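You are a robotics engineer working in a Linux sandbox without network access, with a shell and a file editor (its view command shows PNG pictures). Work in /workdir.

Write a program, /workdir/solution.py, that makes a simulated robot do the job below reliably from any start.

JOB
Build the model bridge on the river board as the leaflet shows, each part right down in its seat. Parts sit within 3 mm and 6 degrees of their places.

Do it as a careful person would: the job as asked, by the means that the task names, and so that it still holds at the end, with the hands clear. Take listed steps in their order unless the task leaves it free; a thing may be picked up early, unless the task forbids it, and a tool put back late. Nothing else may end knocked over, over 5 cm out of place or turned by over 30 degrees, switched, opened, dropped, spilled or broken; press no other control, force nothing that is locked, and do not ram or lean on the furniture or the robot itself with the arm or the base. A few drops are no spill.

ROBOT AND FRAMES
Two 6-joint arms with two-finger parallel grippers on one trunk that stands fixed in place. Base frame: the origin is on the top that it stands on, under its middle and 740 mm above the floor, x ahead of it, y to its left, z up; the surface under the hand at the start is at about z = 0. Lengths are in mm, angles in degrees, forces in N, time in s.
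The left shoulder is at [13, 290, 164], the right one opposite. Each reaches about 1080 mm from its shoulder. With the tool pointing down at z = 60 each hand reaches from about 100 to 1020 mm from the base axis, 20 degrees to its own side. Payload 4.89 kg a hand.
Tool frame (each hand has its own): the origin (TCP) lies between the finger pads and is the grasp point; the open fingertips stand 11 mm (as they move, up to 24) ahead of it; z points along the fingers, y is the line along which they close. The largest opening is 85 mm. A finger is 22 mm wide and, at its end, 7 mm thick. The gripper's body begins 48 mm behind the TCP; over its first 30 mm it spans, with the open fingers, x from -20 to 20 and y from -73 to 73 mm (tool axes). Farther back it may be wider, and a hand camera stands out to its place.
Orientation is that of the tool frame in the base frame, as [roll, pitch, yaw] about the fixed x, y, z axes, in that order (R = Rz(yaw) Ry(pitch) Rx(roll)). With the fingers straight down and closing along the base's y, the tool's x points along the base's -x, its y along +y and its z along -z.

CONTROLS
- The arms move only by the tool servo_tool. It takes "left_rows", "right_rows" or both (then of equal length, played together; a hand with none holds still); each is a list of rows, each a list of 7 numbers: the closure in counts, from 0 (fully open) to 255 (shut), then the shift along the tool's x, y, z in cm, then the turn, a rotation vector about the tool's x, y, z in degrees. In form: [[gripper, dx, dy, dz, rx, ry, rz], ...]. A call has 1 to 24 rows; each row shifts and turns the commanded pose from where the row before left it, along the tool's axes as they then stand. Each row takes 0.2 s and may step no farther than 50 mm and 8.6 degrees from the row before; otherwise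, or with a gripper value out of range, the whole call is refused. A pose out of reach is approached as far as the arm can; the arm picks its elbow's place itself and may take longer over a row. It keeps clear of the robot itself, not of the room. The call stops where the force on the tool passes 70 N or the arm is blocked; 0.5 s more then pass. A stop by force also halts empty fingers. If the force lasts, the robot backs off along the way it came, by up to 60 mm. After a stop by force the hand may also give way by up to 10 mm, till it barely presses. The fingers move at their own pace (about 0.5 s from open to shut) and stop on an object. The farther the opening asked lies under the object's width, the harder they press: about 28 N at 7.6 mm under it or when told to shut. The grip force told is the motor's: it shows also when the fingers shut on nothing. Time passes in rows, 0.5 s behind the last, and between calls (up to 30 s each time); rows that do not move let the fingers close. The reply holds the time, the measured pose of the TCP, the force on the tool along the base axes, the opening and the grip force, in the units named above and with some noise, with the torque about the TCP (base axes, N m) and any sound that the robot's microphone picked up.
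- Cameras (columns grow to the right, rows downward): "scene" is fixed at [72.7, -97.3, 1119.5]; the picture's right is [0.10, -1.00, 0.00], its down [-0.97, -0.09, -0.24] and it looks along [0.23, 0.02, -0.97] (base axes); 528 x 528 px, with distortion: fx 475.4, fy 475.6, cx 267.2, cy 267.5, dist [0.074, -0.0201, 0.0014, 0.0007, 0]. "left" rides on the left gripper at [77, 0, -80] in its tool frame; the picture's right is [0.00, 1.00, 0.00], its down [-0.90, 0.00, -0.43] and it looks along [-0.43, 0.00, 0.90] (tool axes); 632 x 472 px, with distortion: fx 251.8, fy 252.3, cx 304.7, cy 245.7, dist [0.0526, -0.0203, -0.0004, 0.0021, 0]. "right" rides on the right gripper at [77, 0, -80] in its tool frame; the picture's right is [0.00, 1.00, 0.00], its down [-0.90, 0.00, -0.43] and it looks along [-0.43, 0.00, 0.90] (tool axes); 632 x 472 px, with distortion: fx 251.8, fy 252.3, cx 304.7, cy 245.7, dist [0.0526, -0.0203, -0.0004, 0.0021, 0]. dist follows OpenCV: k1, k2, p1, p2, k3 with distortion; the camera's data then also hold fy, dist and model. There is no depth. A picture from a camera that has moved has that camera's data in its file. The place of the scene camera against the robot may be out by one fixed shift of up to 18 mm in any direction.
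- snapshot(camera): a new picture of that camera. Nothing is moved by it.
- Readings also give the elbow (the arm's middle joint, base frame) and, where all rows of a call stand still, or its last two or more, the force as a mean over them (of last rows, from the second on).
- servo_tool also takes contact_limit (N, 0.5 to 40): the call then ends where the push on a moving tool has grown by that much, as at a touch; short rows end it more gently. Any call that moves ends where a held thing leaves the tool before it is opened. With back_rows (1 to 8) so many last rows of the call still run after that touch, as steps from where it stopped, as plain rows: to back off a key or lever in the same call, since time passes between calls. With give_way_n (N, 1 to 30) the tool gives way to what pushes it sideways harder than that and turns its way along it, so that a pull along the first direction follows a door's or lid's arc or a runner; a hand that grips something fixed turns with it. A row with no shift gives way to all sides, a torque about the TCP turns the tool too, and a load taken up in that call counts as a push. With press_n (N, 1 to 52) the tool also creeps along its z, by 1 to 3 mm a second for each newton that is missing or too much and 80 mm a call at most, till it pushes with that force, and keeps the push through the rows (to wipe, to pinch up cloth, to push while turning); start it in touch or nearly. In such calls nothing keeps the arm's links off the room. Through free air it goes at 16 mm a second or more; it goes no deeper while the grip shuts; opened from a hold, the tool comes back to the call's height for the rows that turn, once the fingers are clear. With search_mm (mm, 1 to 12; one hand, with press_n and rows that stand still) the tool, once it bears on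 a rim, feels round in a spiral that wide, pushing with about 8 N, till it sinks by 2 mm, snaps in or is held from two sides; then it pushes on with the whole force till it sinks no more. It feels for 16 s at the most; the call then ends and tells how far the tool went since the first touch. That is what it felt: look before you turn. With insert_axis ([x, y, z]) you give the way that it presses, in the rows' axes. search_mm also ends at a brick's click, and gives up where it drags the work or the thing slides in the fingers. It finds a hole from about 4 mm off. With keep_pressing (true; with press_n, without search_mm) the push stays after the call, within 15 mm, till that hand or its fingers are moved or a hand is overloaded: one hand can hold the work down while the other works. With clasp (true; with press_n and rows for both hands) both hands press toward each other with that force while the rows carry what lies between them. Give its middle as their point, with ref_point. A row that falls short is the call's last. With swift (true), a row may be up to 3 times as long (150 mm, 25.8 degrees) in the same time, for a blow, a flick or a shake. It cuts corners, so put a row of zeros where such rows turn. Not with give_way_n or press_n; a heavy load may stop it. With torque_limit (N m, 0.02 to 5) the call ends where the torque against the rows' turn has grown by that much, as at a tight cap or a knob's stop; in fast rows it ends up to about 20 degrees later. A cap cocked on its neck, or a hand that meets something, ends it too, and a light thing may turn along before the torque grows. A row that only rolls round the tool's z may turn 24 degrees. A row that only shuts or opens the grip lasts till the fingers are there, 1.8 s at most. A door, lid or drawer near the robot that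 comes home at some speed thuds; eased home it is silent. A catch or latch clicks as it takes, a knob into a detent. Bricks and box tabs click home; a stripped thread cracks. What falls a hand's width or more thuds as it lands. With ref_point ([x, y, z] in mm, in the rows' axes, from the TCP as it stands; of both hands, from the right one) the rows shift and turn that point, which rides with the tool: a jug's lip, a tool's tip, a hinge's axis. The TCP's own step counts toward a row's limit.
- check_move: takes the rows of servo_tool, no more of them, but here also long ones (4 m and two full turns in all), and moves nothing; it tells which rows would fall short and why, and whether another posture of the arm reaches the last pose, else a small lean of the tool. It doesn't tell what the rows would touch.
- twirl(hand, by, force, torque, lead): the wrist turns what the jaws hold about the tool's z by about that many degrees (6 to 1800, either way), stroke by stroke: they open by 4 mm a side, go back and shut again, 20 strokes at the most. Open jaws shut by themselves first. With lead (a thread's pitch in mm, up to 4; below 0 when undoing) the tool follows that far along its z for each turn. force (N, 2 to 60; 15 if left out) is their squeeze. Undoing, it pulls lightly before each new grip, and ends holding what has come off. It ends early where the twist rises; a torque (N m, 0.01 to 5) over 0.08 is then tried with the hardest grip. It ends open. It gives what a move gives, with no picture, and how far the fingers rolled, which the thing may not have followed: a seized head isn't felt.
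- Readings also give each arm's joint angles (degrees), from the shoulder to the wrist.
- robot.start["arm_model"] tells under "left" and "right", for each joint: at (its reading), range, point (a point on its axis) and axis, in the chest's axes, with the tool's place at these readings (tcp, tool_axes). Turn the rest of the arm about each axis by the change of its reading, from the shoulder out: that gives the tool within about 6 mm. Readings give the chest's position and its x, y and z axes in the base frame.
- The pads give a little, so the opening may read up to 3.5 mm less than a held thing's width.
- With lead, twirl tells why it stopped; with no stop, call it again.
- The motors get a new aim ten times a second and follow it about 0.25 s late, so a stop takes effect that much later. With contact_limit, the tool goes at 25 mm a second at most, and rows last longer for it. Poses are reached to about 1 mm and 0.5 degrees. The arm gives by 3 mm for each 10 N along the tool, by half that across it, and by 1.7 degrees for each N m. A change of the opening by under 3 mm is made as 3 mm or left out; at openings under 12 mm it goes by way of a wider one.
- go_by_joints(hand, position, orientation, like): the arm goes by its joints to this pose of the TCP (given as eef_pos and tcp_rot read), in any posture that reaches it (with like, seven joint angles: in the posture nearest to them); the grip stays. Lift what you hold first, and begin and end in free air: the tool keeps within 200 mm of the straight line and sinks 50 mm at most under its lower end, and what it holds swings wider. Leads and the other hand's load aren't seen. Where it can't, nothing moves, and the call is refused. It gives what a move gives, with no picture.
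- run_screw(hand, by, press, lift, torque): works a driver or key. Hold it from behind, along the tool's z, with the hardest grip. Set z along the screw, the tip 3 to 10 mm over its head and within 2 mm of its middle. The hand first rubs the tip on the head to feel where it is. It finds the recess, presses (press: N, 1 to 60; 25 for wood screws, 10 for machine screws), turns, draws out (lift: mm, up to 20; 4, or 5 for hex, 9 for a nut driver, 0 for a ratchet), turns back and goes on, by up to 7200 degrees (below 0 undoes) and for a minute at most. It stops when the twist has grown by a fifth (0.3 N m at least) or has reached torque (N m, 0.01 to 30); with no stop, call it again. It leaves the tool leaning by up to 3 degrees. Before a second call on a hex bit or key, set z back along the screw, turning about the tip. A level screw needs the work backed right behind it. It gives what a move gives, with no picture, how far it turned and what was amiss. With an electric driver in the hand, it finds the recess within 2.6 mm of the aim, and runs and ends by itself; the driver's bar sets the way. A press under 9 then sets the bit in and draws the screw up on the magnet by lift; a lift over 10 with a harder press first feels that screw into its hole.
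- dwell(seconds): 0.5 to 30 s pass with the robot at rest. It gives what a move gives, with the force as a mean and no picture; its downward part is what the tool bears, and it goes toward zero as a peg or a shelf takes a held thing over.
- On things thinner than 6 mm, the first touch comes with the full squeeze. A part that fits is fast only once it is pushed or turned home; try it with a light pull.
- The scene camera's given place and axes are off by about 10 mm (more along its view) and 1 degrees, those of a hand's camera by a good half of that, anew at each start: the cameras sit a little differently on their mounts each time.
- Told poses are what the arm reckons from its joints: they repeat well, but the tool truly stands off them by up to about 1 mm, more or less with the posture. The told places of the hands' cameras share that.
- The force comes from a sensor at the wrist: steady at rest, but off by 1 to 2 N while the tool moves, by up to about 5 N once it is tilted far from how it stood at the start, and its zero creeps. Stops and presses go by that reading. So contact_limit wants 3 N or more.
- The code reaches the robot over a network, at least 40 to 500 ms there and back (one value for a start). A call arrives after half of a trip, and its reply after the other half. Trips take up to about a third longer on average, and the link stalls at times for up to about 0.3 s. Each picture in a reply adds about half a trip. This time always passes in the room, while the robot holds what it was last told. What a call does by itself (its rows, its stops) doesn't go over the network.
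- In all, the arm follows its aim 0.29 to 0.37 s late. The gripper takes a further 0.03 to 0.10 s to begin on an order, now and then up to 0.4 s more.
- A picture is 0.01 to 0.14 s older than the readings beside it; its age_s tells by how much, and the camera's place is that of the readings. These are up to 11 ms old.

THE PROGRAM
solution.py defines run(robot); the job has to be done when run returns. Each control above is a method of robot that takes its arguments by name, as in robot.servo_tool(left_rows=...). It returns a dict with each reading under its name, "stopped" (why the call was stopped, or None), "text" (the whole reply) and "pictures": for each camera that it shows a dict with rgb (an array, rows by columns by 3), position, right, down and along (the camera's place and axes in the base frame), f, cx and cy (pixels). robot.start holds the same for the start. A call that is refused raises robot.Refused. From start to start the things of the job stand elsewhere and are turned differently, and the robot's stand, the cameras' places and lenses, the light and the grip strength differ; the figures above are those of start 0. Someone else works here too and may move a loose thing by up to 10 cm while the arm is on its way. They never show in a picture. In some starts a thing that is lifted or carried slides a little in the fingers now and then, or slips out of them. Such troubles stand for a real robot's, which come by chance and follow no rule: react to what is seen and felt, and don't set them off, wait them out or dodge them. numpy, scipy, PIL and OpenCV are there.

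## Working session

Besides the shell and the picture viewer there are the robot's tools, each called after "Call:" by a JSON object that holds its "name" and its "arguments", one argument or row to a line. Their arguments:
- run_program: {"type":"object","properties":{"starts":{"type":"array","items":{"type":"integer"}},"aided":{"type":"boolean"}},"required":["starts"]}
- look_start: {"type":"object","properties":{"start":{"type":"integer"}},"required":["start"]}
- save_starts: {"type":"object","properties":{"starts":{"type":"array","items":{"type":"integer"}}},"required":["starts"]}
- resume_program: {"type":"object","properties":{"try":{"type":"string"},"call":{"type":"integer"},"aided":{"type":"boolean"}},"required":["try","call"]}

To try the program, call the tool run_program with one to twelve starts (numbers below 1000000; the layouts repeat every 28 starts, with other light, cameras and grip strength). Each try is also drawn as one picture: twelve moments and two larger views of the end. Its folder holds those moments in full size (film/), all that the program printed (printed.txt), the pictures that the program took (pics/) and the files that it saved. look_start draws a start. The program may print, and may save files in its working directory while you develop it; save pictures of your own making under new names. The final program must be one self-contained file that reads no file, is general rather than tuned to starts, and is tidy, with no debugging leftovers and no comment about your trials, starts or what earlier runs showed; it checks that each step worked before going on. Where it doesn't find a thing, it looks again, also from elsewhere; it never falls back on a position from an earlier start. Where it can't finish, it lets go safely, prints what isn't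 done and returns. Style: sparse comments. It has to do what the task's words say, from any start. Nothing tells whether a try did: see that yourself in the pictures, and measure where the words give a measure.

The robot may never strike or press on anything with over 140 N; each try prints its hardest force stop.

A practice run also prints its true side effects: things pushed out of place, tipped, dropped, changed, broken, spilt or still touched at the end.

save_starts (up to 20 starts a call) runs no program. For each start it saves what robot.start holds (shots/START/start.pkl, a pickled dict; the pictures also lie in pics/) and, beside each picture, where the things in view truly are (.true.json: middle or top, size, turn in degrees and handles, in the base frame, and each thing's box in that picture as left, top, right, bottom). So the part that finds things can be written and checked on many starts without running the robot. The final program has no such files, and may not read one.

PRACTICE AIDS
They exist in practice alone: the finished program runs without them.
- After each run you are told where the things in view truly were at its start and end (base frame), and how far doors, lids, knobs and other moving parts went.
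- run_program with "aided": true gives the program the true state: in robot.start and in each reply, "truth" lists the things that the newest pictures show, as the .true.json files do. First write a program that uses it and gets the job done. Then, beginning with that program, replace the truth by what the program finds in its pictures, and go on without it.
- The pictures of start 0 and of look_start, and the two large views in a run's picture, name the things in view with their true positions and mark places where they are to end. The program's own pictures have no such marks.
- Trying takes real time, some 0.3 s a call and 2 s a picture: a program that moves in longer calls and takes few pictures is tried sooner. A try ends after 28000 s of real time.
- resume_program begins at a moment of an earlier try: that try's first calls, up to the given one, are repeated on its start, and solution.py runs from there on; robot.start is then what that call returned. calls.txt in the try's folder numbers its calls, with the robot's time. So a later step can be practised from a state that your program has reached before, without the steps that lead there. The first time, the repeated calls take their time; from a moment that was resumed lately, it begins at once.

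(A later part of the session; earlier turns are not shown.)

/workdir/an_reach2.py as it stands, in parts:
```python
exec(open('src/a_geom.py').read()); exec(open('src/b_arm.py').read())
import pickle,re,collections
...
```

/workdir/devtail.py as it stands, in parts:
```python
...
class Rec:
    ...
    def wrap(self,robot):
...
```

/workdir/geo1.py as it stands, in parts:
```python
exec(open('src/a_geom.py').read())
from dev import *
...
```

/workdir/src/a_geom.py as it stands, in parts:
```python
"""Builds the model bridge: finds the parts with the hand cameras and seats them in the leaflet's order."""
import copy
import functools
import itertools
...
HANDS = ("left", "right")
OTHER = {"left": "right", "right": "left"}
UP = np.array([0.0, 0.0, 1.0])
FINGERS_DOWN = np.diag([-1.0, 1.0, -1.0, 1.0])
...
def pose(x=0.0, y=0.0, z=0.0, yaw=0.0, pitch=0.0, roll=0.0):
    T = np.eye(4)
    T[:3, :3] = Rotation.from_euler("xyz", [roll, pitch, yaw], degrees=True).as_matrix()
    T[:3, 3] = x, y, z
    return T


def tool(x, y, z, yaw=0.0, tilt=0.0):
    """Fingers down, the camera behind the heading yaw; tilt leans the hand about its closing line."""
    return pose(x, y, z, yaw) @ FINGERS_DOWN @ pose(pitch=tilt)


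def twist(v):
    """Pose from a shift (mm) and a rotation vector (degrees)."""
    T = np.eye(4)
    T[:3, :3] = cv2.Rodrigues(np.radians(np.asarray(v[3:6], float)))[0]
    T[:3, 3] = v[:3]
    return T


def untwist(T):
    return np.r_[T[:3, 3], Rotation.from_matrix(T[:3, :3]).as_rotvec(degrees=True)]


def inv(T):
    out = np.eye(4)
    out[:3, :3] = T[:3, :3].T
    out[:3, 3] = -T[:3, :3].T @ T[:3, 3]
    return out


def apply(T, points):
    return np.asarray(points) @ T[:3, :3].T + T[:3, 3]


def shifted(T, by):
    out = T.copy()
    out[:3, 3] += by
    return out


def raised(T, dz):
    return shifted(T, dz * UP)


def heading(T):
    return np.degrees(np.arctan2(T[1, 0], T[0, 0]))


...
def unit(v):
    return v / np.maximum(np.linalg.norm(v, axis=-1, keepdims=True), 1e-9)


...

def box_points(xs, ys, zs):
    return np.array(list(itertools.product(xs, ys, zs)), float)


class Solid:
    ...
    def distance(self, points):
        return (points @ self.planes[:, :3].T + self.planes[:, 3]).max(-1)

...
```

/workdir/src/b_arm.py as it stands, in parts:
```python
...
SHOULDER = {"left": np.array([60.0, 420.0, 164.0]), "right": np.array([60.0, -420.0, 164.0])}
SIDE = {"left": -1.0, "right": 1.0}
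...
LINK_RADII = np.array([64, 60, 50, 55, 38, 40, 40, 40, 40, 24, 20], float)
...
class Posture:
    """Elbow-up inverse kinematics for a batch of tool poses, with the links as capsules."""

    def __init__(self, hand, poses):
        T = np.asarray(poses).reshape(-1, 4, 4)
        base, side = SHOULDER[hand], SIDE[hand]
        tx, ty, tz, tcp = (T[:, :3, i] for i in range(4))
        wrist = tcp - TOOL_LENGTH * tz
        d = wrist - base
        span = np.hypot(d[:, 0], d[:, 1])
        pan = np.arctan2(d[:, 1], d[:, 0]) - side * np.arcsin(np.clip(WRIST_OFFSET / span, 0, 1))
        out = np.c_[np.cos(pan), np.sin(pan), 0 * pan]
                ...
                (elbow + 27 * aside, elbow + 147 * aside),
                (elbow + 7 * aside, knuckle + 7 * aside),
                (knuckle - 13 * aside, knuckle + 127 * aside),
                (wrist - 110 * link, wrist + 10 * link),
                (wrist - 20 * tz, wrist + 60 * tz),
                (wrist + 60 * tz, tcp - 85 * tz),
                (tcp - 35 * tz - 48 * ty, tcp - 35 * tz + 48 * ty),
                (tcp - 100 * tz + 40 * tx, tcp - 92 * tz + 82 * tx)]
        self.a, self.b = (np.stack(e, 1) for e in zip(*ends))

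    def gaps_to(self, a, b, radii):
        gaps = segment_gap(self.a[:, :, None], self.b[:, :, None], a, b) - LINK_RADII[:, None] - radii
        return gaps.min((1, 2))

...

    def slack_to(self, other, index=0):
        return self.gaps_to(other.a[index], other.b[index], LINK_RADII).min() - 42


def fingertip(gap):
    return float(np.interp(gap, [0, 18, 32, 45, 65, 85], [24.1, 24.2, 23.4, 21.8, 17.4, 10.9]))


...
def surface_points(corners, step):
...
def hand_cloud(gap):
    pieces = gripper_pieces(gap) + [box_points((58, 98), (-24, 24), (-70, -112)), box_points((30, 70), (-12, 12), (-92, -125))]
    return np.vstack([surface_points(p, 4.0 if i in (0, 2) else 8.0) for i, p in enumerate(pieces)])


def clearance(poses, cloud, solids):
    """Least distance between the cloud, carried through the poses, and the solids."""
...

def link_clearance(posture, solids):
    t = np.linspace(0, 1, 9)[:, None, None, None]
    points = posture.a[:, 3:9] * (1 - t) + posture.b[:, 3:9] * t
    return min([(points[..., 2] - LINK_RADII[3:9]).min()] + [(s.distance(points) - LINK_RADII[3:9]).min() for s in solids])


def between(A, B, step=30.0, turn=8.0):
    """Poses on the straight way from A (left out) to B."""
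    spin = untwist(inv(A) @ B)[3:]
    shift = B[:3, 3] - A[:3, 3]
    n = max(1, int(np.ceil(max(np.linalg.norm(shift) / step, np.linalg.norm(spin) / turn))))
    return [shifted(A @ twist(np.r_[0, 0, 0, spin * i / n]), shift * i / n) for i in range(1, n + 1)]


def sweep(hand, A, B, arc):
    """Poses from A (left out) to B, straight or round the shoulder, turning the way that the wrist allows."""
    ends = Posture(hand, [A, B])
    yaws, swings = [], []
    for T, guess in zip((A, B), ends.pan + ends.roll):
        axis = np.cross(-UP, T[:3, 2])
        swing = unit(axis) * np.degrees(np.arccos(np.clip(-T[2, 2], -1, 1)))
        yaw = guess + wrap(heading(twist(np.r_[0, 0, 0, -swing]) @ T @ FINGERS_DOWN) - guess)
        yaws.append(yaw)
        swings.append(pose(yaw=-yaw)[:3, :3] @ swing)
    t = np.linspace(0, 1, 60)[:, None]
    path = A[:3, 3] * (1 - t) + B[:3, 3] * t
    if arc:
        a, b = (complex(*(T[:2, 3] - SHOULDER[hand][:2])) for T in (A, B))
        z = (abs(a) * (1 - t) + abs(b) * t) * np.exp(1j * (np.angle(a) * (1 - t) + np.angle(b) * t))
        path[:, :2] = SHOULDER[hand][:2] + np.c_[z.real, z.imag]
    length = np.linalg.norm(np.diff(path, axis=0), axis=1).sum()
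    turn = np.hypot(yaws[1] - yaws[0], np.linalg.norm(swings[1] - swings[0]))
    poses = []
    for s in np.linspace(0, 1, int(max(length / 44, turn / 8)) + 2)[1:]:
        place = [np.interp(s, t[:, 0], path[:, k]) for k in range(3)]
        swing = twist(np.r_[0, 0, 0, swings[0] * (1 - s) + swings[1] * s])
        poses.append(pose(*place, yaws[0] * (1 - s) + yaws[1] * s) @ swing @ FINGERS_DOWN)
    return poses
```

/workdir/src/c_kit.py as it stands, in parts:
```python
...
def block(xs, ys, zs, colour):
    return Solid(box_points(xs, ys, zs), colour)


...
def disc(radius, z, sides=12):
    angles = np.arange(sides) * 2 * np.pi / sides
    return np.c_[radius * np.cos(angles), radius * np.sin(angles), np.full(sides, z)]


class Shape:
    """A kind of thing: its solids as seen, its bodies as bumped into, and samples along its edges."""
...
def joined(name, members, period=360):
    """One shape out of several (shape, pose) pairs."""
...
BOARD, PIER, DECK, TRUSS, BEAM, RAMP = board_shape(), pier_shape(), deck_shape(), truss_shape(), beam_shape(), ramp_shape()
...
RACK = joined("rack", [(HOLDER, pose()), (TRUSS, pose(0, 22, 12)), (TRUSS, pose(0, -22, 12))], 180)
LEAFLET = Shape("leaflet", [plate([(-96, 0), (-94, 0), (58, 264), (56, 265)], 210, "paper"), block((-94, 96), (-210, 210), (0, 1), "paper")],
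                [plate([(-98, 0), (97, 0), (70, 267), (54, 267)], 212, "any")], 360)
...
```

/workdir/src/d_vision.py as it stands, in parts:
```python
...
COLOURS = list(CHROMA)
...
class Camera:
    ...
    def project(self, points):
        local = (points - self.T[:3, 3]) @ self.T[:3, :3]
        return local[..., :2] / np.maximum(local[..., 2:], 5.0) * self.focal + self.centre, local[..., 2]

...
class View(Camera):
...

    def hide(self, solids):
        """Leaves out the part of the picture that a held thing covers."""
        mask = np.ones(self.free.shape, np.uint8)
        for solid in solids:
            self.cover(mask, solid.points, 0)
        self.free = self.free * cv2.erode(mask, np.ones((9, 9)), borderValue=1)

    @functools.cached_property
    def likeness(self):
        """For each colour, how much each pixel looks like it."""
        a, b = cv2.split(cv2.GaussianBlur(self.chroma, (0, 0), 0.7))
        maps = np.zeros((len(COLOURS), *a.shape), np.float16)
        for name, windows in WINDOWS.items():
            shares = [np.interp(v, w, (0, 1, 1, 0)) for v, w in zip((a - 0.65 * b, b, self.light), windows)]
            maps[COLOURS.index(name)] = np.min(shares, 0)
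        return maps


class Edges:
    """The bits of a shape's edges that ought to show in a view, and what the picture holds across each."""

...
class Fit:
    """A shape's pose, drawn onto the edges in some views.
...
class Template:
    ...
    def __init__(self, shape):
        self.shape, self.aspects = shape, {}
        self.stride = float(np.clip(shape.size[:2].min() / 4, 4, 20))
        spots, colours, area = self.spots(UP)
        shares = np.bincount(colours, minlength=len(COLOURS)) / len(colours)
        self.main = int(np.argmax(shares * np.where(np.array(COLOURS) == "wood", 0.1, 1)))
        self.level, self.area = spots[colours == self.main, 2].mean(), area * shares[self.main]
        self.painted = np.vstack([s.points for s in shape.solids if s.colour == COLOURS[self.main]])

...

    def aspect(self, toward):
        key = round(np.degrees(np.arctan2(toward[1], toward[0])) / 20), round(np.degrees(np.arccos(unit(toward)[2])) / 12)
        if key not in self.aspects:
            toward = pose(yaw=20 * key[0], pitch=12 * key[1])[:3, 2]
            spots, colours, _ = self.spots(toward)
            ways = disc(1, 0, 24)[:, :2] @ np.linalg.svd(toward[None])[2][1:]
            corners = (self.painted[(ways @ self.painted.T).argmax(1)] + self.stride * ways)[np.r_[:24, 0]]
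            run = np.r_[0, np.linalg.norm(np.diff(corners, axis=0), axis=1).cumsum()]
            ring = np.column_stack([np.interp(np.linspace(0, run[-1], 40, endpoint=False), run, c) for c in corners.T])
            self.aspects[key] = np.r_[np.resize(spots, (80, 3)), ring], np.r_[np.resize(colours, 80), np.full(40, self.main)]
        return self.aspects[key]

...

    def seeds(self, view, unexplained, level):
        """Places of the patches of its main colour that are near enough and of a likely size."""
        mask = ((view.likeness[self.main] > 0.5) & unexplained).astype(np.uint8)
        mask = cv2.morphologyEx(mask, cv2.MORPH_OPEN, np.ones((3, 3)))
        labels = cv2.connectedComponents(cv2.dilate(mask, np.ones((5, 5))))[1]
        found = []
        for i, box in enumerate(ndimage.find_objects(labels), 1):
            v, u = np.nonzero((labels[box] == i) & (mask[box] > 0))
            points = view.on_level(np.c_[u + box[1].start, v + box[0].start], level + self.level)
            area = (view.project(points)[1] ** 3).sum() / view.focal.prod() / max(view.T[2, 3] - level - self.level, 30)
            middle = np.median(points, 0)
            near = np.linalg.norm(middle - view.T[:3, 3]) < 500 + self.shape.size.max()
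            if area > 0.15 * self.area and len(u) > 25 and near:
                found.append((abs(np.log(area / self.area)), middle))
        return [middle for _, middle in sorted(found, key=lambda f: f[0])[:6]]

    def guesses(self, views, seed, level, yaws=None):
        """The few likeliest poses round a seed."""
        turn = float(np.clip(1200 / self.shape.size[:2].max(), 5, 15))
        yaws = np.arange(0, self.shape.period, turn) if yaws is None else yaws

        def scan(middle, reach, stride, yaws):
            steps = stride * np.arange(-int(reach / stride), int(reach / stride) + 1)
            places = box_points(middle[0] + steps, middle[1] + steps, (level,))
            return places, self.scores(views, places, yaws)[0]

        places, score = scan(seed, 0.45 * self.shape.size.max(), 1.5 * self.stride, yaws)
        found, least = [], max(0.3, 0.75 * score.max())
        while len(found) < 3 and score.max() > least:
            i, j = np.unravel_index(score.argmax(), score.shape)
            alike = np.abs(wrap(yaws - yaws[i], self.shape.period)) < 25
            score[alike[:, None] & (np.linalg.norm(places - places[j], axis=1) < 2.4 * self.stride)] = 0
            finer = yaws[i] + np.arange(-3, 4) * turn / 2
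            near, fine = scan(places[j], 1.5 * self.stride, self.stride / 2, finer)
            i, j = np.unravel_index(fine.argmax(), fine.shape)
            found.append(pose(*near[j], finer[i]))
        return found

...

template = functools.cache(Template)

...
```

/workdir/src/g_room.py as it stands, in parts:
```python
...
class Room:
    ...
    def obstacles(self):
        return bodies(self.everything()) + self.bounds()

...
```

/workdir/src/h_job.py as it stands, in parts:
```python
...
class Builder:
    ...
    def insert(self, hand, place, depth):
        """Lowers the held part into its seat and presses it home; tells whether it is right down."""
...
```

View /workdir/v/a.png

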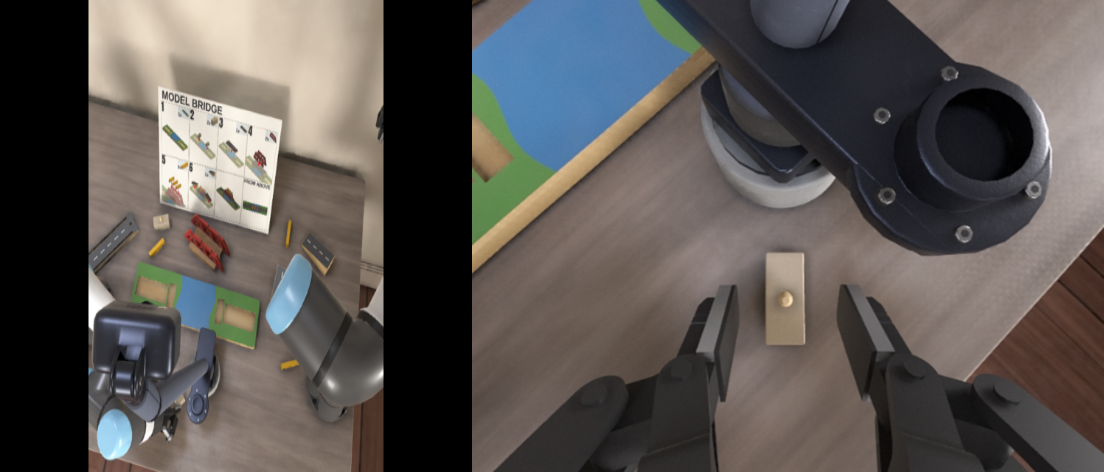

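```bash
cd /workdir && cp -r src src_v1 && cp devtail.py src_v1/devtail.txt && python - <<'E'
def edit(p,*pairs):
    s=open(p).read()
    for a,b in pairs:
        if isinstance(a,tuple):
            i=s.index(a[0]); j=s.index(a[1],i) if a[1] else len(s); s=s[:i]+b+s[j:]
        else:
            assert s.count(a)==1,(p,a,s.count(a)); s=s.replace(a,b)
    open(p,'w').write(s)
open('ed.py','w').write('''def edit(p,*pairs):
    p='/workdir/'+p; s=open(p).read()
    for a,b in pairs:
        if isinstance(a,tuple):
            i=s.index(a[0]); j=s.index(a[1],i) if a[1] else len(s); s=s[:i]+b+s[j:]
        else:
            assert s.count(a)==1,(p,a,s.count(a)); s=s.replace(a,b)
    open(p,'w').write(s)
''')
edit('src/a_geom.py',
("import copy\n","import bisect\nimport contextlib\nimport copy\n"),
("def untwist(T):",'''def twists(shifts, spins):
    T = np.tile(np.eye(4), (len(shifts), 1, 1))
    T[:, :3, :3], T[:, :3, 3] = Rotation.from_rotvec(spins, degrees=True).as_matrix(), shifts
    return T


def untwist(T):'''),
("def heading(T):",'''def backed(T, distance):
    """A tool's pose, drawn back the steepest way that its pads allow."""
    closing = T[..., :3, 1]
    out = np.array(T)
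    out[..., :3, 3] += distance * unit(UP - closing * closing[..., 2:])
    return out


def turned(T, spin, about):
    """A pose turned by a rotation vector about a point, both in the base frame."""
    return pose(*about) @ twist(np.r_[0, 0, 0, spin]) @ pose(*-about) @ T


def swing(a, b):
    """The least turn that takes one direction to another."""
    return unit(np.cross(a, b)) * np.degrees(np.arccos(np.clip(a @ b, -1, 1)))


def heading(T):'''),
("def box_points(xs, ys, zs):",'''def by_axis(axis, along, across, about, tip):
    """Figures for the shifts and turns of a frame, by whether its axes lie along this direction or across it."""
    on = np.abs(axis) > 0.7
    return np.r_[np.where(on, along, across), np.where(on, about, tip)]


def box_points(xs, ys, zs):'''))

edit('src/b_arm.py',
('''    """Elbow-up inverse kinematics for a batch of tool poses, with the links as capsules."""

    def __init__(self, hand, poses):''','''    """Elbow-up inverse kinematics for a batch of tool poses, with the links and the load as capsules."""

    def __init__(self, hand, poses, load=None):'''),
('''        self.a, self.b = (np.stack(e, 1) for e in zip(*ends))
''','''        self.radii = LINK_RADII
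        if load:
            spine = np.where(load.shape.size == load.shape.size.max(), load.shape.size / 2 - 10, 0)
            ends.append([tcp + T[:, :3, :3] @ apply(load.T, load.shape.middle + s * spine) for s in (1, -1)])
            self.radii = np.r_[LINK_RADII, np.median(load.shape.size) / 2 - 10]
        self.a, self.b = (np.stack(e, 1) for e in zip(*ends))
'''),
("a, b) - LINK_RADII[:, None] - radii","a, b) - self.radii[:, None] - radii"),
(("    def slack_to(self, other, index=0):","def fingertip"),'''    def slack_to(self, other):
        return self.gaps_to(other.a[:, None], other.b[:, None], other.radii) - 42


'''),
(("def link_clearance","def between"),'''def link_clearance(posture, solids):
    """Least distance of the arm's links from the solids; the shoulder, whose place is sure, may come 10 mm closer."""
    t = np.linspace(0, 1, 9)[:, None, None, None]
    points, radii = posture.a[:, 1:9] * (1 - t) + posture.b[:, 1:9] * t, LINK_RADII[1:9] - 10 * (np.arange(1, 9) == 1)
    return min((solid.distance(points) - radii).min() for solid in solids)


'''),
(("    yaws, swings = [], []",None),'''    yaws, leans = [], []
    for T, guess in zip((A, B), ends.pan + ends.roll):
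        spin = swing(-UP, T[:3, 2])
        yaws.append(guess + wrap(heading(twist(np.r_[0, 0, 0, -spin]) @ T @ FINGERS_DOWN) - guess))
        leans.append(spin @ pose(yaw=yaws[-1])[:3, :3])

    def places(t):
        line = A[:3, 3] * (1 - t) + B[:3, 3] * t
        a, b = (complex(*(T[:2, 3] - SHOULDER[hand][:2])) for T in (A, B))
        z = (abs(a) * (1 - t) + abs(b) * t) * np.exp(1j * (np.angle(a) * (1 - t) + np.angle(b) * t))
        return np.c_[SHOULDER[hand][:2] + np.c_[z.real, z.imag], line[:, 2]] if arc else line

    length = np.linalg.norm(np.diff(places(np.linspace(0, 1, 20)[:, None]), axis=0), axis=1).sum()
    turn = np.hypot(yaws[1] - yaws[0], np.linalg.norm(leans[1] - leans[0]))
    t = np.linspace(0, 1, int(max(length / 44, turn / 8)) + 2)[1:, None]
    headings = twists(places(t), UP * (yaws[0] * (1 - t) + yaws[1] * t))
    return list(headings @ twists(0 * t * UP, leans[0] * (1 - t) + leans[1] * t) @ FINGERS_DOWN)


def detours(hand, A, B, load, slack):
    """Ways from A to B by two stops drawn at random, for tight corners; the shortest first."""
    def free(a, b):
        return Posture(hand, sweep(hand, a, b, False), load).slack().min() > slack

    rng, line = np.random.default_rng(0), np.array([A] + sweep(hand, A, B, False))
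    stops = line[rng.integers(len(line), size=400)] @ twists(np.zeros((400, 3)), rng.normal(0, [14, 14, 30], (400, 3)))
    stops[:, :3, 3] += np.c_[rng.normal(0, 70, (400, 2)), rng.exponential(50, 400)]
    stops = stops[Posture(hand, stops, load).slack() > 4][:160]
    ways = [[A, a, b, B] for a, b in itertools.product([T for T in stops if free(A, T)], [T for T in stops if free(T, B)])]
    ways.sort(key=lambda way: np.linalg.norm(np.diff(way, axis=0)[:, :3] * [100, 100, 100, 1], axis=(1, 2)).sum())
    return (way for way in ways[:400] if free(way[1], way[2]))
'''))

edit('src/c_kit.py',
('''    @functools.cached_property
    def cloud(self):
        return np.vstack([surface_points(s.points, 6.0) for s in self.bodies])
''','''    @functools.cached_property
    def cloud(self):
        return np.vstack([surface_points(s.points, 6.0) for s in self.bodies])

    def lowest(self, T):
        return apply(T, self.hull.points)[:, 2].min()

    def laid(self, T, level, about=None):
        """The nearest pose in which it lies square on this level."""
        axis = T[:3, np.abs(T[2, :3]).argmax()]
        T = turned(T, swing(axis * np.sign(axis[2]), UP), apply(T, self.middle) if about is None else about)
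        return raised(T, level - self.lowest(T))
'''),
('''LEAFLET = Shape(''','''HALF_RACK = joined("rack", RACK.members[:2])
TABLE = block((-2000, 2000), (-2000, 2000), (-100, 0), "any")
LEAFLET = Shape('''))

edit('src/d_vision.py',
(("        self.shape, self.aspects = shape, {}","        self.stride"),"        self.shape, self.known = shape, np.zeros(18 * 16, bool)\n        self.points, self.colours = np.zeros((18 * 16, 120, 3), np.float32), np.zeros((18 * 16, 120), int)\n"),
(("    def aspect(self, toward):","    def seeds("),'''    def aspects(self, towards):
        """Spots and their colours as seen from each of these directions."""
        x, y, z = unit(towards).T
        keys = (np.round(np.degrees(np.arctan2(y, x)) / 20) % 18 * 16 + np.round(np.degrees(np.arccos(z)) / 12)).astype(int)
        for key in np.unique(keys[~self.known[keys]]):
            toward = pose(yaw=20 * (key // 16), pitch=12 * (key % 16))[:3, 2]
            spots, colours, _ = self.spots(toward)
            ways = disc(1, 0, 24)[:, :2] @ np.linalg.svd(toward[None])[2][1:]
            corners = (self.painted[(ways @ self.painted.T).argmax(1)] + self.stride * ways)[np.r_[:24, 0]]
            run = np.r_[0, np.linalg.norm(np.diff(corners, axis=0), axis=1).cumsum()]
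            ring = np.column_stack([np.interp(np.linspace(0, run[-1], 40, endpoint=False), run, c) for c in corners.T])
            self.points[key], self.known[key] = np.r_[np.resize(spots, (80, 3)), ring], True
            self.colours[key] = np.r_[np.resize(colours, 80), np.full(40, self.main)]
        return self.points[keys], self.colours[keys]

    def scores(self, views, poses):
        """For each pose: how well the colours agree, and what share of the spots is in sight."""
        turns, places, agreement, seen = poses[:, :3, :3], poses[:, :3, 3], 0, 0
        for view in views:
            points, colours = self.aspects(np.einsum("nji,nj->ni", turns, view.T[:3, 3] - places) - self.shape.middle)
            uv = view.project(points @ turns.transpose(0, 2, 1) + places[:, None])[0]
            u, v = (np.clip(uv[..., i] + 0.5, 0, view.size[i] - 1).astype(int) for i in (0, 1))
            free = view.free[v, u]
            alike = view.likeness[colours, v, u] * free
            agreement += alike[:, :80].mean(1) - alike[:, 80:].mean(1)
            seen += free[:, :80].mean(1)
        return agreement / np.maximum(seen, 0.6), seen

    def agreement(self, views, T):
        return [float(v[0]) for v in self.scores(views, T[None])]

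    def judged(self, views, fit):
        fit.colour, fit.seen = self.agreement(views, fit.T)
        fit.merit = fit.support + 0.5 * fit.colour
        return fit

'''),
(("    def seeds(","        mask = cv2.morph"),'''    def seeds(self, view, unexplained, colour=None):
        """Places of the patches of its main colour that are near enough and of a likely size."""
        mask = ((view.likeness[COLOURS.index(colour) if colour else self.main] > 0.5) & unexplained).astype(np.uint8)
'''),
("v + box[0].start], level + self.level)","v + box[0].start], self.level)"),
("max(view.T[2, 3] - level - self.level, 30)","max(view.T[2, 3] - self.level, 30)"),
(("    def guesses(","template = functools"),'''    def guesses(self, views, seed, yaws=None):
        """The few likeliest poses round a seed, upright on the table."""
        turn = float(np.clip(1200 / self.shape.size[:2].max(), 5, 15))
        yaws = np.arange(0, self.shape.period, turn) if yaws is None else yaws

        def scan(middle, reach, stride, yaws):
            steps = stride * np.arange(-int(reach / stride), int(reach / stride) + 1)
            grid = box_points(middle[0] + steps, middle[1] + steps, yaws)
            return grid, self.scores(views, twists(grid * [1, 1, 0], grid * UP))[0]

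        grid, score = scan(seed, 0.45 * self.shape.size.max(), 1.5 * self.stride, yaws)
        found, least = [], max(0.3, 0.75 * score.max())
        while len(found) < 3 and score.max() > least:
            best = grid[score.argmax()]
            alike = np.abs(wrap(grid[:, 2] - best[2], self.shape.period)) < 25
            score[alike & (np.linalg.norm((grid - best)[:, :2], axis=1) < 2.4 * self.stride)] = 0
            near, fine = scan(best, 1.5 * self.stride, self.stride / 2, best[2] + np.arange(-3, 4) * turn / 2)
            x, y, yaw = near[fine.argmax()]
            found.append(pose(x, y, 0, yaw))
        return found

    def find(self, views, seed, yaws=None):
        """The best fit round a seed, upright on the table."""
        search = (self.stride, self.stride, 0, 0, 0, np.clip(900 / self.shape.size.max(), 3, 12))
        fits = [Fit(views, self.shape, T, (10, 10, 1, 0.3, 0.3, 8), search=search) for T in self.guesses(views, seed, yaws)]
        return max((self.judged(views, fit) for fit in fits), key=lambda fit: fit.merit, default=None)

    def tumbled_guesses(self, views, eye, seed):
        """The few likeliest poses of any kind on the line from the eye through a seed, by trial and improvement."""
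        rng, n, size, centring = np.random.default_rng(0), 4000, self.shape.size.max(), pose(*-self.shape.middle)
        spins = Rotation.random(n, rng).as_rotvec(degrees=True)
        spins[::2] = np.array([[0, 0, 0], [90, 0, 0], [-90, 0, 0], [0, 90, 0], [0, -90, 0], [180, 0, 0]])[rng.integers(6, size=n // 2)]
        places = seed + (eye - seed) / (eye - seed)[2] * (2 + rng.exponential(35, (n, 1)) - seed[2])
        poses = twists(places + rng.normal(0, 0.08 * size, (n, 3)) * [1, 1, 0], UP * rng.uniform(0, 360, (n, 1))) @ twists(0 * spins, spins)
        poses = poses[np.argsort(-self.scores(views, poses @ centring)[0])[:48]]
        for step in (1, 1, 0.7, 0.7, 0.5, 0.5, 0.3, 0.3):
            changes = step * rng.normal(0, [0.06 * size] * 3 + [12] * 3, (40, 6)) * (rng.random((40, 6)) < 0.5)
            changes[0] = 0
            trials = poses[:, None] @ twists(changes[:, :3], changes[:, 3:])
            scores = self.scores(views, trials.reshape(-1, 4, 4) @ centring)[0].reshape(len(poses), -1)
            poses = trials[np.arange(len(poses)), scores.argmax(1)]
        found, scores = [], scores.max(1)
        for i in np.argsort(-scores):
            corners = apply(poses[i] @ centring, self.shape.hull.points)
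            if scores[i] > max(0.3, 0.7 * scores.max()) and all(
                    np.linalg.norm(corners[:, None] - apply(T, self.shape.hull.points), axis=2).min(1).max() > 0.12 * size for T in found):
                found.append(poses[i] @ centring)
        return found[:5]

    def refit(self, views, T, others):
        """A fit in all six ways."""
        turn = np.clip(700 / self.shape.size[[[1, 2], [0, 2], [0, 1]]].max(1), 4, 12)
        for search in ((4, 4, 4, 0, 0, 0), (0, 0, 0, *turn), (2, 2, 2, 0, 0, 0)):
            fit = Fit(views, self.shape, T, (5, 5, 5, 8, 8, 8), others, search)
            T = fit.T
        return self.judged(views, fit)

    def find_tumbled(self, views, eye, seed, others):
        """The best fit of any kind; colours tell little of which way up a part lies, so each guess is flipped as well."""
        def flips(T):
            return [turned(T, 180 * axis, apply(T, self.shape.middle)) for axis in T[:3, :3].T[:1 + 2 * (self.shape.period == 360)]]

        fits = [self.refit(views, T, others) for T in self.tumbled_guesses(views, eye, seed)]
        fits = sorted(fits, key=lambda fit: -fit.merit)[:2]
        fits += [self.refit(views, T, others) for fit in fits for T in flips(fit.T)]
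        return max((fit for fit in fits if self.shape.lowest(fit.T) > -4), key=lambda fit: fit.merit, default=None)


'''))
E
cat > src/e_motion.py <<'E'
# ---------------------------------------------------------------- moving

class Setback(Exception):
    """A step did not work out. lost: the shape that has gone missing, and where it was last known to be."""

    def __init__(self, text, lost=None):
        super().__init__(text)
        self.lost = lost


class Load:
    """A part in a hand: its shape, its pose in the tool's frame, its width between the pads, and whether that pose is sure."""

    def __init__(self, shape, T, width, sure=True):
        self.shape, self.T, self.width, self.sure = shape, T, width, sure


def carried_cloud(load):
    if load:
        return np.r_[hand_cloud(load.width)[::4], apply(load.T, load.shape.cloud[::3]), apply(load.T, load.shape.hull.points)]
    return hand_cloud(85)[::4]


def rest_poses(hand):
    poses = []
    for angle, span, z in itertools.product((10, -15, 35, -40, 60, -80, -120, -160, 90, 120), (400, 300), (380, 500)):
        a = -SIDE[hand] * angle
        poses.append(tool(*(SHOULDER[hand] + apply(pose(yaw=a), [span, 0, 0]))[:2], z, a))
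    return [T for T, slack in zip(poses, Posture(hand, poses).slack()) if slack > 10]


def crossings(hand, A, B, wide):
    """Simple ways from A to B: straight, round the shoulder, and by a stop nearer to it or farther out."""
    for span, arc in itertools.product((None, 400, 520, 330)[:1 + 3 * wide], (False, True)):
        stops = [A, B]
        if span:
            half = sweep(hand, A, B, True)
            stops.insert(1, half[(len(half) - 1) // 2].copy())
            stops[1][:2, 3] = SHOULDER[hand][:2] + span * unit(stops[1][:2, 3] - SHOULDER[hand][:2])
        yield stops, arc


class Arms:
    """Plays paths on the arms and keeps track of the commanded poses."""

    def __init__(self, robot, room):
        self.robot, self.reading, self.room = robot, robot.start, room
        self.aim = {h: self.measured(h) for h in HANDS}
        self.doubt = dict.fromkeys(HANDS, 0.3)
        self.opening, self.load = dict.fromkeys(HANDS, 85), dict.fromkeys(HANDS)
        self.rests = {h: rest_poses(h) for h in HANDS}

    def measured(self, hand):
        return pose(*self.reading[hand + "_eef_pos"], *self.reading[hand + "_tcp_rot"][::-1])

    def gap(self, hand):
        return self.reading[hand + "_finger_gap"]

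    def force(self, hand):
        return np.array(self.reading.get(hand + "_mean force") or self.reading[hand + "_wrist_force"], float)

    def rows(self, hand, poses):
        steps = [untwist(inv(a) @ b) * [0.1, 0.1, 0.1, 1, 1, 1] for a, b in zip([self.aim[hand]] + poses, poses)]
        return [[255 - 3 * self.opening[hand], *map(float, step)] for step in steps]

    def play(self, hand, poses=(), still=0, retreating=False, **options):
        """Runs through the poses; tells whether a touch ended the move."""
        path = [T for a, b in itertools.pairwise([self.aim[hand], *poses]) for T in between(a, b, 49, 8.5)]
        poses = path + [path[-1] if path else self.aim[hand]] * still
        for i in range(0, len(poses), 24):
            chunk, start, load = poses[i:i + 24], self.aim[hand], self.load[hand]
            try:
                self.reading = self.robot.servo_tool(**{hand + "_rows": self.rows(hand, chunk)}, **options)
            except self.robot.Refused as refusal:
                raise Setback(f"a move of the {hand} hand was refused: {refusal}") from None
            stop, end, reached = self.reading["stopped"] or "", chunk[-1], self.measured(hand)
            touched = "as much as was asked" in stop
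            if touched:
                way = unit(end[:3, 3] - start[:3, 3])
                self.aim[hand] = shifted(end, way * (way @ (reached - end)[:3, 3]))
            elif "press_n" in options:
                self.aim[hand], self.doubt[hand] = raised(reached, -0.36 * self.force(hand)[2]), 4.0
            elif stop or np.abs(untwist(inv(end) @ reached)).max() > 8:
                self.aim[hand], self.doubt[hand], stop = reached, 4.0, stop or "it fell short"
            else:
                self.aim[hand] = end
            if load and ("left the tool" in stop or self.gap(hand) < load.width - 4):
                self.load[hand] = None
                raise Setback(f"the {load.shape.name} slipped out of the {hand} hand", (load.shape, apply(reached @ load.T, load.shape.middle)))
            if touched:
                return True
            if stop:
                passed = [start] + chunk
                last = np.argmin([np.linalg.norm(untwist(inv(T) @ reached)) for T in passed])
                if not retreating:
                    self.play(hand, [passed[max(0, last - 1)]], retreating=True)
                raise Setback(f"the {hand} hand was stopped: {stop}")
        if path and still and not options:
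            # Resting poses scatter about the commanded one, so their running mean tells where that lies.
            gain = self.doubt[hand] / (self.doubt[hand] + 1)
            self.aim[hand] = self.aim[hand] @ twist(gain * untwist(inv(self.aim[hand]) @ self.measured(hand)))
            self.doubt[hand] = gain + 0.05
        return False

    def line(self, hand, goal, step=30.0, still=0, **options):
        return self.play(hand, between(self.aim[hand], goal, step), still, **options)

    def press(self, hand, force, poses=(), still=4):
        self.play(hand, poses, still, press_n=force, insert_axis=[float(v) for v in -self.aim[hand][2, :3]])

    def press_home(self, hand):
        for _ in range(4):
            self.press(hand, 9)
            if self.force(hand)[2] > 6:
                return

    def set_fingers(self, hand, opening):
        self.opening[hand] = min(85, opening)
        if opening:
            self.load[hand] = None
        self.play(hand, still=2)

    def rise(self, hand, height):
        """Goes straight up to this height, or as far toward it as the arm can."""
        poses = [raised(self.aim[hand], dz) for dz in np.arange(0, height - self.aim[hand][2, 3] + 10, 20)]
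        if len(poses) > 1:
            slack = Posture(hand, poses).slack()
            slack = np.minimum(slack, Posture(hand, poses).slack_to(Posture(OTHER[hand], self.aim[OTHER[hand]])))
            self.line(hand, poses[np.cumprod(slack >= min(0, slack[0] - 1)).sum() - 1], still=2)

    def reachable(self, hand, poses):
        spaced = [poses[i] for i in np.unique(np.linspace(0, len(poses) - 1, 25).round().astype(int)[1:])]
        try:
            return "fall short" not in self.robot.check_move(**{hand + "_rows": self.rows(hand, spaced)})["text"]
        except self.robot.Refused:
            return False

    def routes(self, hand, start, goal, load, solids):
        """Ways that rise, cross over and come down again, clear of the solids and of the arm itself. Loads stay low."""
        cloud, ends, clutter = carried_cloud(load), Posture(hand, [start, goal], load), [self.room.clutter]
        low = [apply(T, cloud)[:, 2].min() for T in (start, goal)]
        slack = min(0.0, ends.slack().min() - 1)
        link_room = min(14.0, link_clearance(Posture(hand, start), solids + clutter) - 2)
        margin = min(12.0, clearance(raised(start, max(0.0, 120 - low[0])), cloud, solids) - 5, clearance(goal, cloud, solids) - 1)

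        def ways(level, plain):
            A, B = (raised(T, max(0.0, level - z)) for T, z in zip((start, goal), low))
            for stops, arc in crossings(hand, A, B, level >= 120) if plain else ((way, False) for way in detours(hand, A, B, load, slack)):
                across = [T for a, b in itertools.pairwise(stops) for T in sweep(hand, a, b, arc)]
                path = (between(start, A, 30) + [A] if A[2, 3] > start[2, 3] + 1 else []) + across
                path += [B] + between(B, goal, 35) if B[2, 3] > goal[2, 3] else []
                posture = Posture(hand, path, load)
                if posture.slack().min() >= slack and np.abs(np.diff(posture.roll)).max(initial=0) < 90:
                    if link_clearance(posture, solids + clutter) > link_room:
                        dense = [T for a, b in itertools.pairwise([A] + across) for T in between(a, b, 16, 6)]
                        if clearance(dense, cloud, solids + clutter * (level < 120)) > margin:
                            yield path

        found = False
        if link_clearance(Posture(hand, goal), solids + clutter) > link_room:
            for level in [24, 42, 66, 98] * bool(load) + [120, 160, 220, 300]:
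                for path in ways(level, True):
                    found = True
                    yield path
            if not found:
                yield from ways(140, False)

    def refuges(self, hand, coming):
        """Poses in which this arm would be clear of the other one's coming postures; the present one comes first."""
        return [T for T in [self.aim[hand]] + self.rests[hand] if all(p.slack_to(Posture(hand, T)).min() > 0 for p in coming)]

    def make_way(self, hand, coming):
        return any(T is self.aim[hand] or not self.load[hand] and self.travel(hand, T, polite=True) for T in self.refuges(hand, coming)[:6])

    def retire(self, hand):
        return any(self.travel(hand, T, polite=True) for T in self.rests[hand][:8])

    def travel(self, hand, goal, then=(), polite=False):
        """Goes to the goal through free air; the poses in then, which are to follow, have to be open as well."""
        other, then, load = OTHER[hand], list(then), self.load[hand]
        for i, path in enumerate(itertools.islice(self.routes(hand, self.aim[hand], goal, load, self.room.obstacles()), 12)):
            posture = Posture(hand, path + then, load)
            if posture.slack_to(Posture(other, self.aim[other])).min() > 0 or not polite and i < 3 and self.make_way(other, [posture]):
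                if self.reachable(hand, path + then):
                    self.play(hand, path, still=2)
                    return True
        return False
E
cat > src/f_grips.py <<'E'
# ---------------------------------------------------------------- grips

# Holds for seating a part: heading of the hand, width, height of the fingertips, places along the pads, cost.
HOLDS = {PIER: [(90, 24, 12, (0,), 0), (0, 56, 12, (0,), 2)],
         DECK: [(0, 58, 2.5, (0, 20, -20, 40, -40), 0)],
         TRUSS: [(0, 6, 44, (0, 21, -21, 40, -40), 0)],
         BEAM: [(90, 10, 4, (0,), 0)],
         RAMP: [(0, 44, 11.5, (14, 26, 38), 0)]}
# Holds from any side: a turn that takes y to the closing line, the width, and points midway between the pads.
ANY_HOLDS = {PIER: [(pose(yaw=90), 24, [(0, y, 17) for y in (0, 14, -14)]), (pose(), 56, [(0, 0, 17)])],
             DECK: [(pose(), 58, [(x, 0, 7) for x in (0, 40, -40, 75, -75)])],
             TRUSS: [(pose(roll=90), 72, [(x, 0, 36) for x in (21, -21, 45, -45)]),
                     (pose(), 6, [(0, 0, 54), (40, 0, 54), (-40, 0, 54), (0, 0, 14), (55, 0, 14), (-55, 0, 14)])],
             BEAM: [(pose(yaw=90), 10, [(0, y, 11) for y in (0, 16, -16)]), (pose(), 62, [(0, 0, 10)]), (pose(roll=90), 20, [(0, 0, 10)])],
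             RAMP: [(pose(), 44, [(14, 0, 16), (36, 0, 22)]), (pose(roll=90, pitch=-10), 39, [(20, 0, 17.6)])]}
# How a part can be laid on the table, upright first.
LIES = {PIER: [pose(), pose(pitch=90), pose(pitch=-90), pose(roll=90), pose(roll=-90)],
        DECK: [pose(), pose(roll=180)],
        TRUSS: [pose(), pose(roll=90), pose(roll=-90)],
        BEAM: [pose(), pose(pitch=90), pose(pitch=-90)],
        RAMP: [pose(), pose(pitch=90)]}


class Grip:
    """A way to hold a shape: the tool's pose in the shape's frame, and the width between the pads."""

    def __init__(self, T, width, cost):
        self.T, self.width, self.cost = T, width, cost
        self.tips = apply(T, box_points((-11, 11), (-width / 2 - 7, width / 2 + 7), (fingertip(width),)))


@functools.cache
def grips(shape):
    found = []
    for yaw, width, low, places, cost in HOLDS[shape]:
        for place, flip, tilt in itertools.product(places, (0, 180), (0, 10, -10, 20, -20, 30, -30, 40, -40)):
            z = low + 10 * np.cos(np.radians(tilt)) + 11 * abs(np.sin(np.radians(tilt)))
            T = pose(yaw=yaw) @ tool(place, 0, z, flip, tilt) @ pose(z=10 - fingertip(width))
            if clearance(T, hand_cloud(width + 6), shape.bodies) > 2:
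                found.append(Grip(T, width, cost + (abs(place - places[0]) / 18) ** 1.5))
    return found


@functools.cache
def any_grips(shape):
    """Grips from all round, the cheaper the more of the pads bears on the part."""
    found = []
    for turn, width, points in ANY_HOLDS[shape]:
        pads = box_points((width / 2 - 1.5, 1.5 - width / 2), np.arange(-10, 11, 2), fingertip(width) - np.arange(0.75, 30, 1.5))[:, [1, 0, 2]]
        offsets = [twist((aside, 0, depth - fingertip(width), 0, 0, 0)) for aside in (0, 4, -4, 8, -8) for depth in (9, 5, 2.2, 0, -2, -4.5)]
        for point, angle in itertools.product(points, range(0, 360, 15)):
            side = pose(*point) @ turn @ pose(pitch=angle)
            for T in side @ np.array(offsets):
                area = 3 * (shape.hull.distance(apply(T, pads)) < 0).reshape(2, -1).sum(1).min()
                if area > 45:
                    cost = 200 / area + np.linalg.norm(point - shape.middle) / 60
                    found += [Grip(T, width, cost), Grip(T @ np.diag([-1, -1, 1, 1]), width, cost)]
    return found


def tightness(room, ample):
    return np.where(room > 1.5, 4 * np.maximum(1 - room / ample, 0) ** 2, np.inf)


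def stance_costs(hand, tools):
    """For each pose of the tool, how awkward it is for the arm to come down to it."""
    slack = np.min([Posture(hand, backed(tools, distance)).slack() for distance in (-2, 30, 60, 110)], 0)
    tilt, span = np.degrees(np.arccos(np.clip(-tools[:, 2, 2], -1, 1))), np.linalg.norm((tools[:, :3, 3] - SHOULDER[hand])[:, :2], axis=1)
    return tightness(slack, 20) + (tilt / 20) ** 2 + span / 700


def usable(shape, T, holds):
    """The grips that come from above, more or less, and stay off what the shape rests on."""
    floor = shape.lowest(T) + 0.6 - T[2, 3]
    return [g for g in holds if T[2, :3] @ g.T[:3, 2] < -0.56 and (g.tips @ T[2, :3]).min() > floor]


def descent_room(hand, T, gap, solids):
    poses = [backed(T, distance) for distance in (3, 12, 25, 45, 70)]
    if link_clearance(Posture(hand, T), solids) < 16:
        return -99.0
    return clearance(poses, hand_cloud(gap), solids)
E
rm src/f_plan.py
```

```text
(no output)
```

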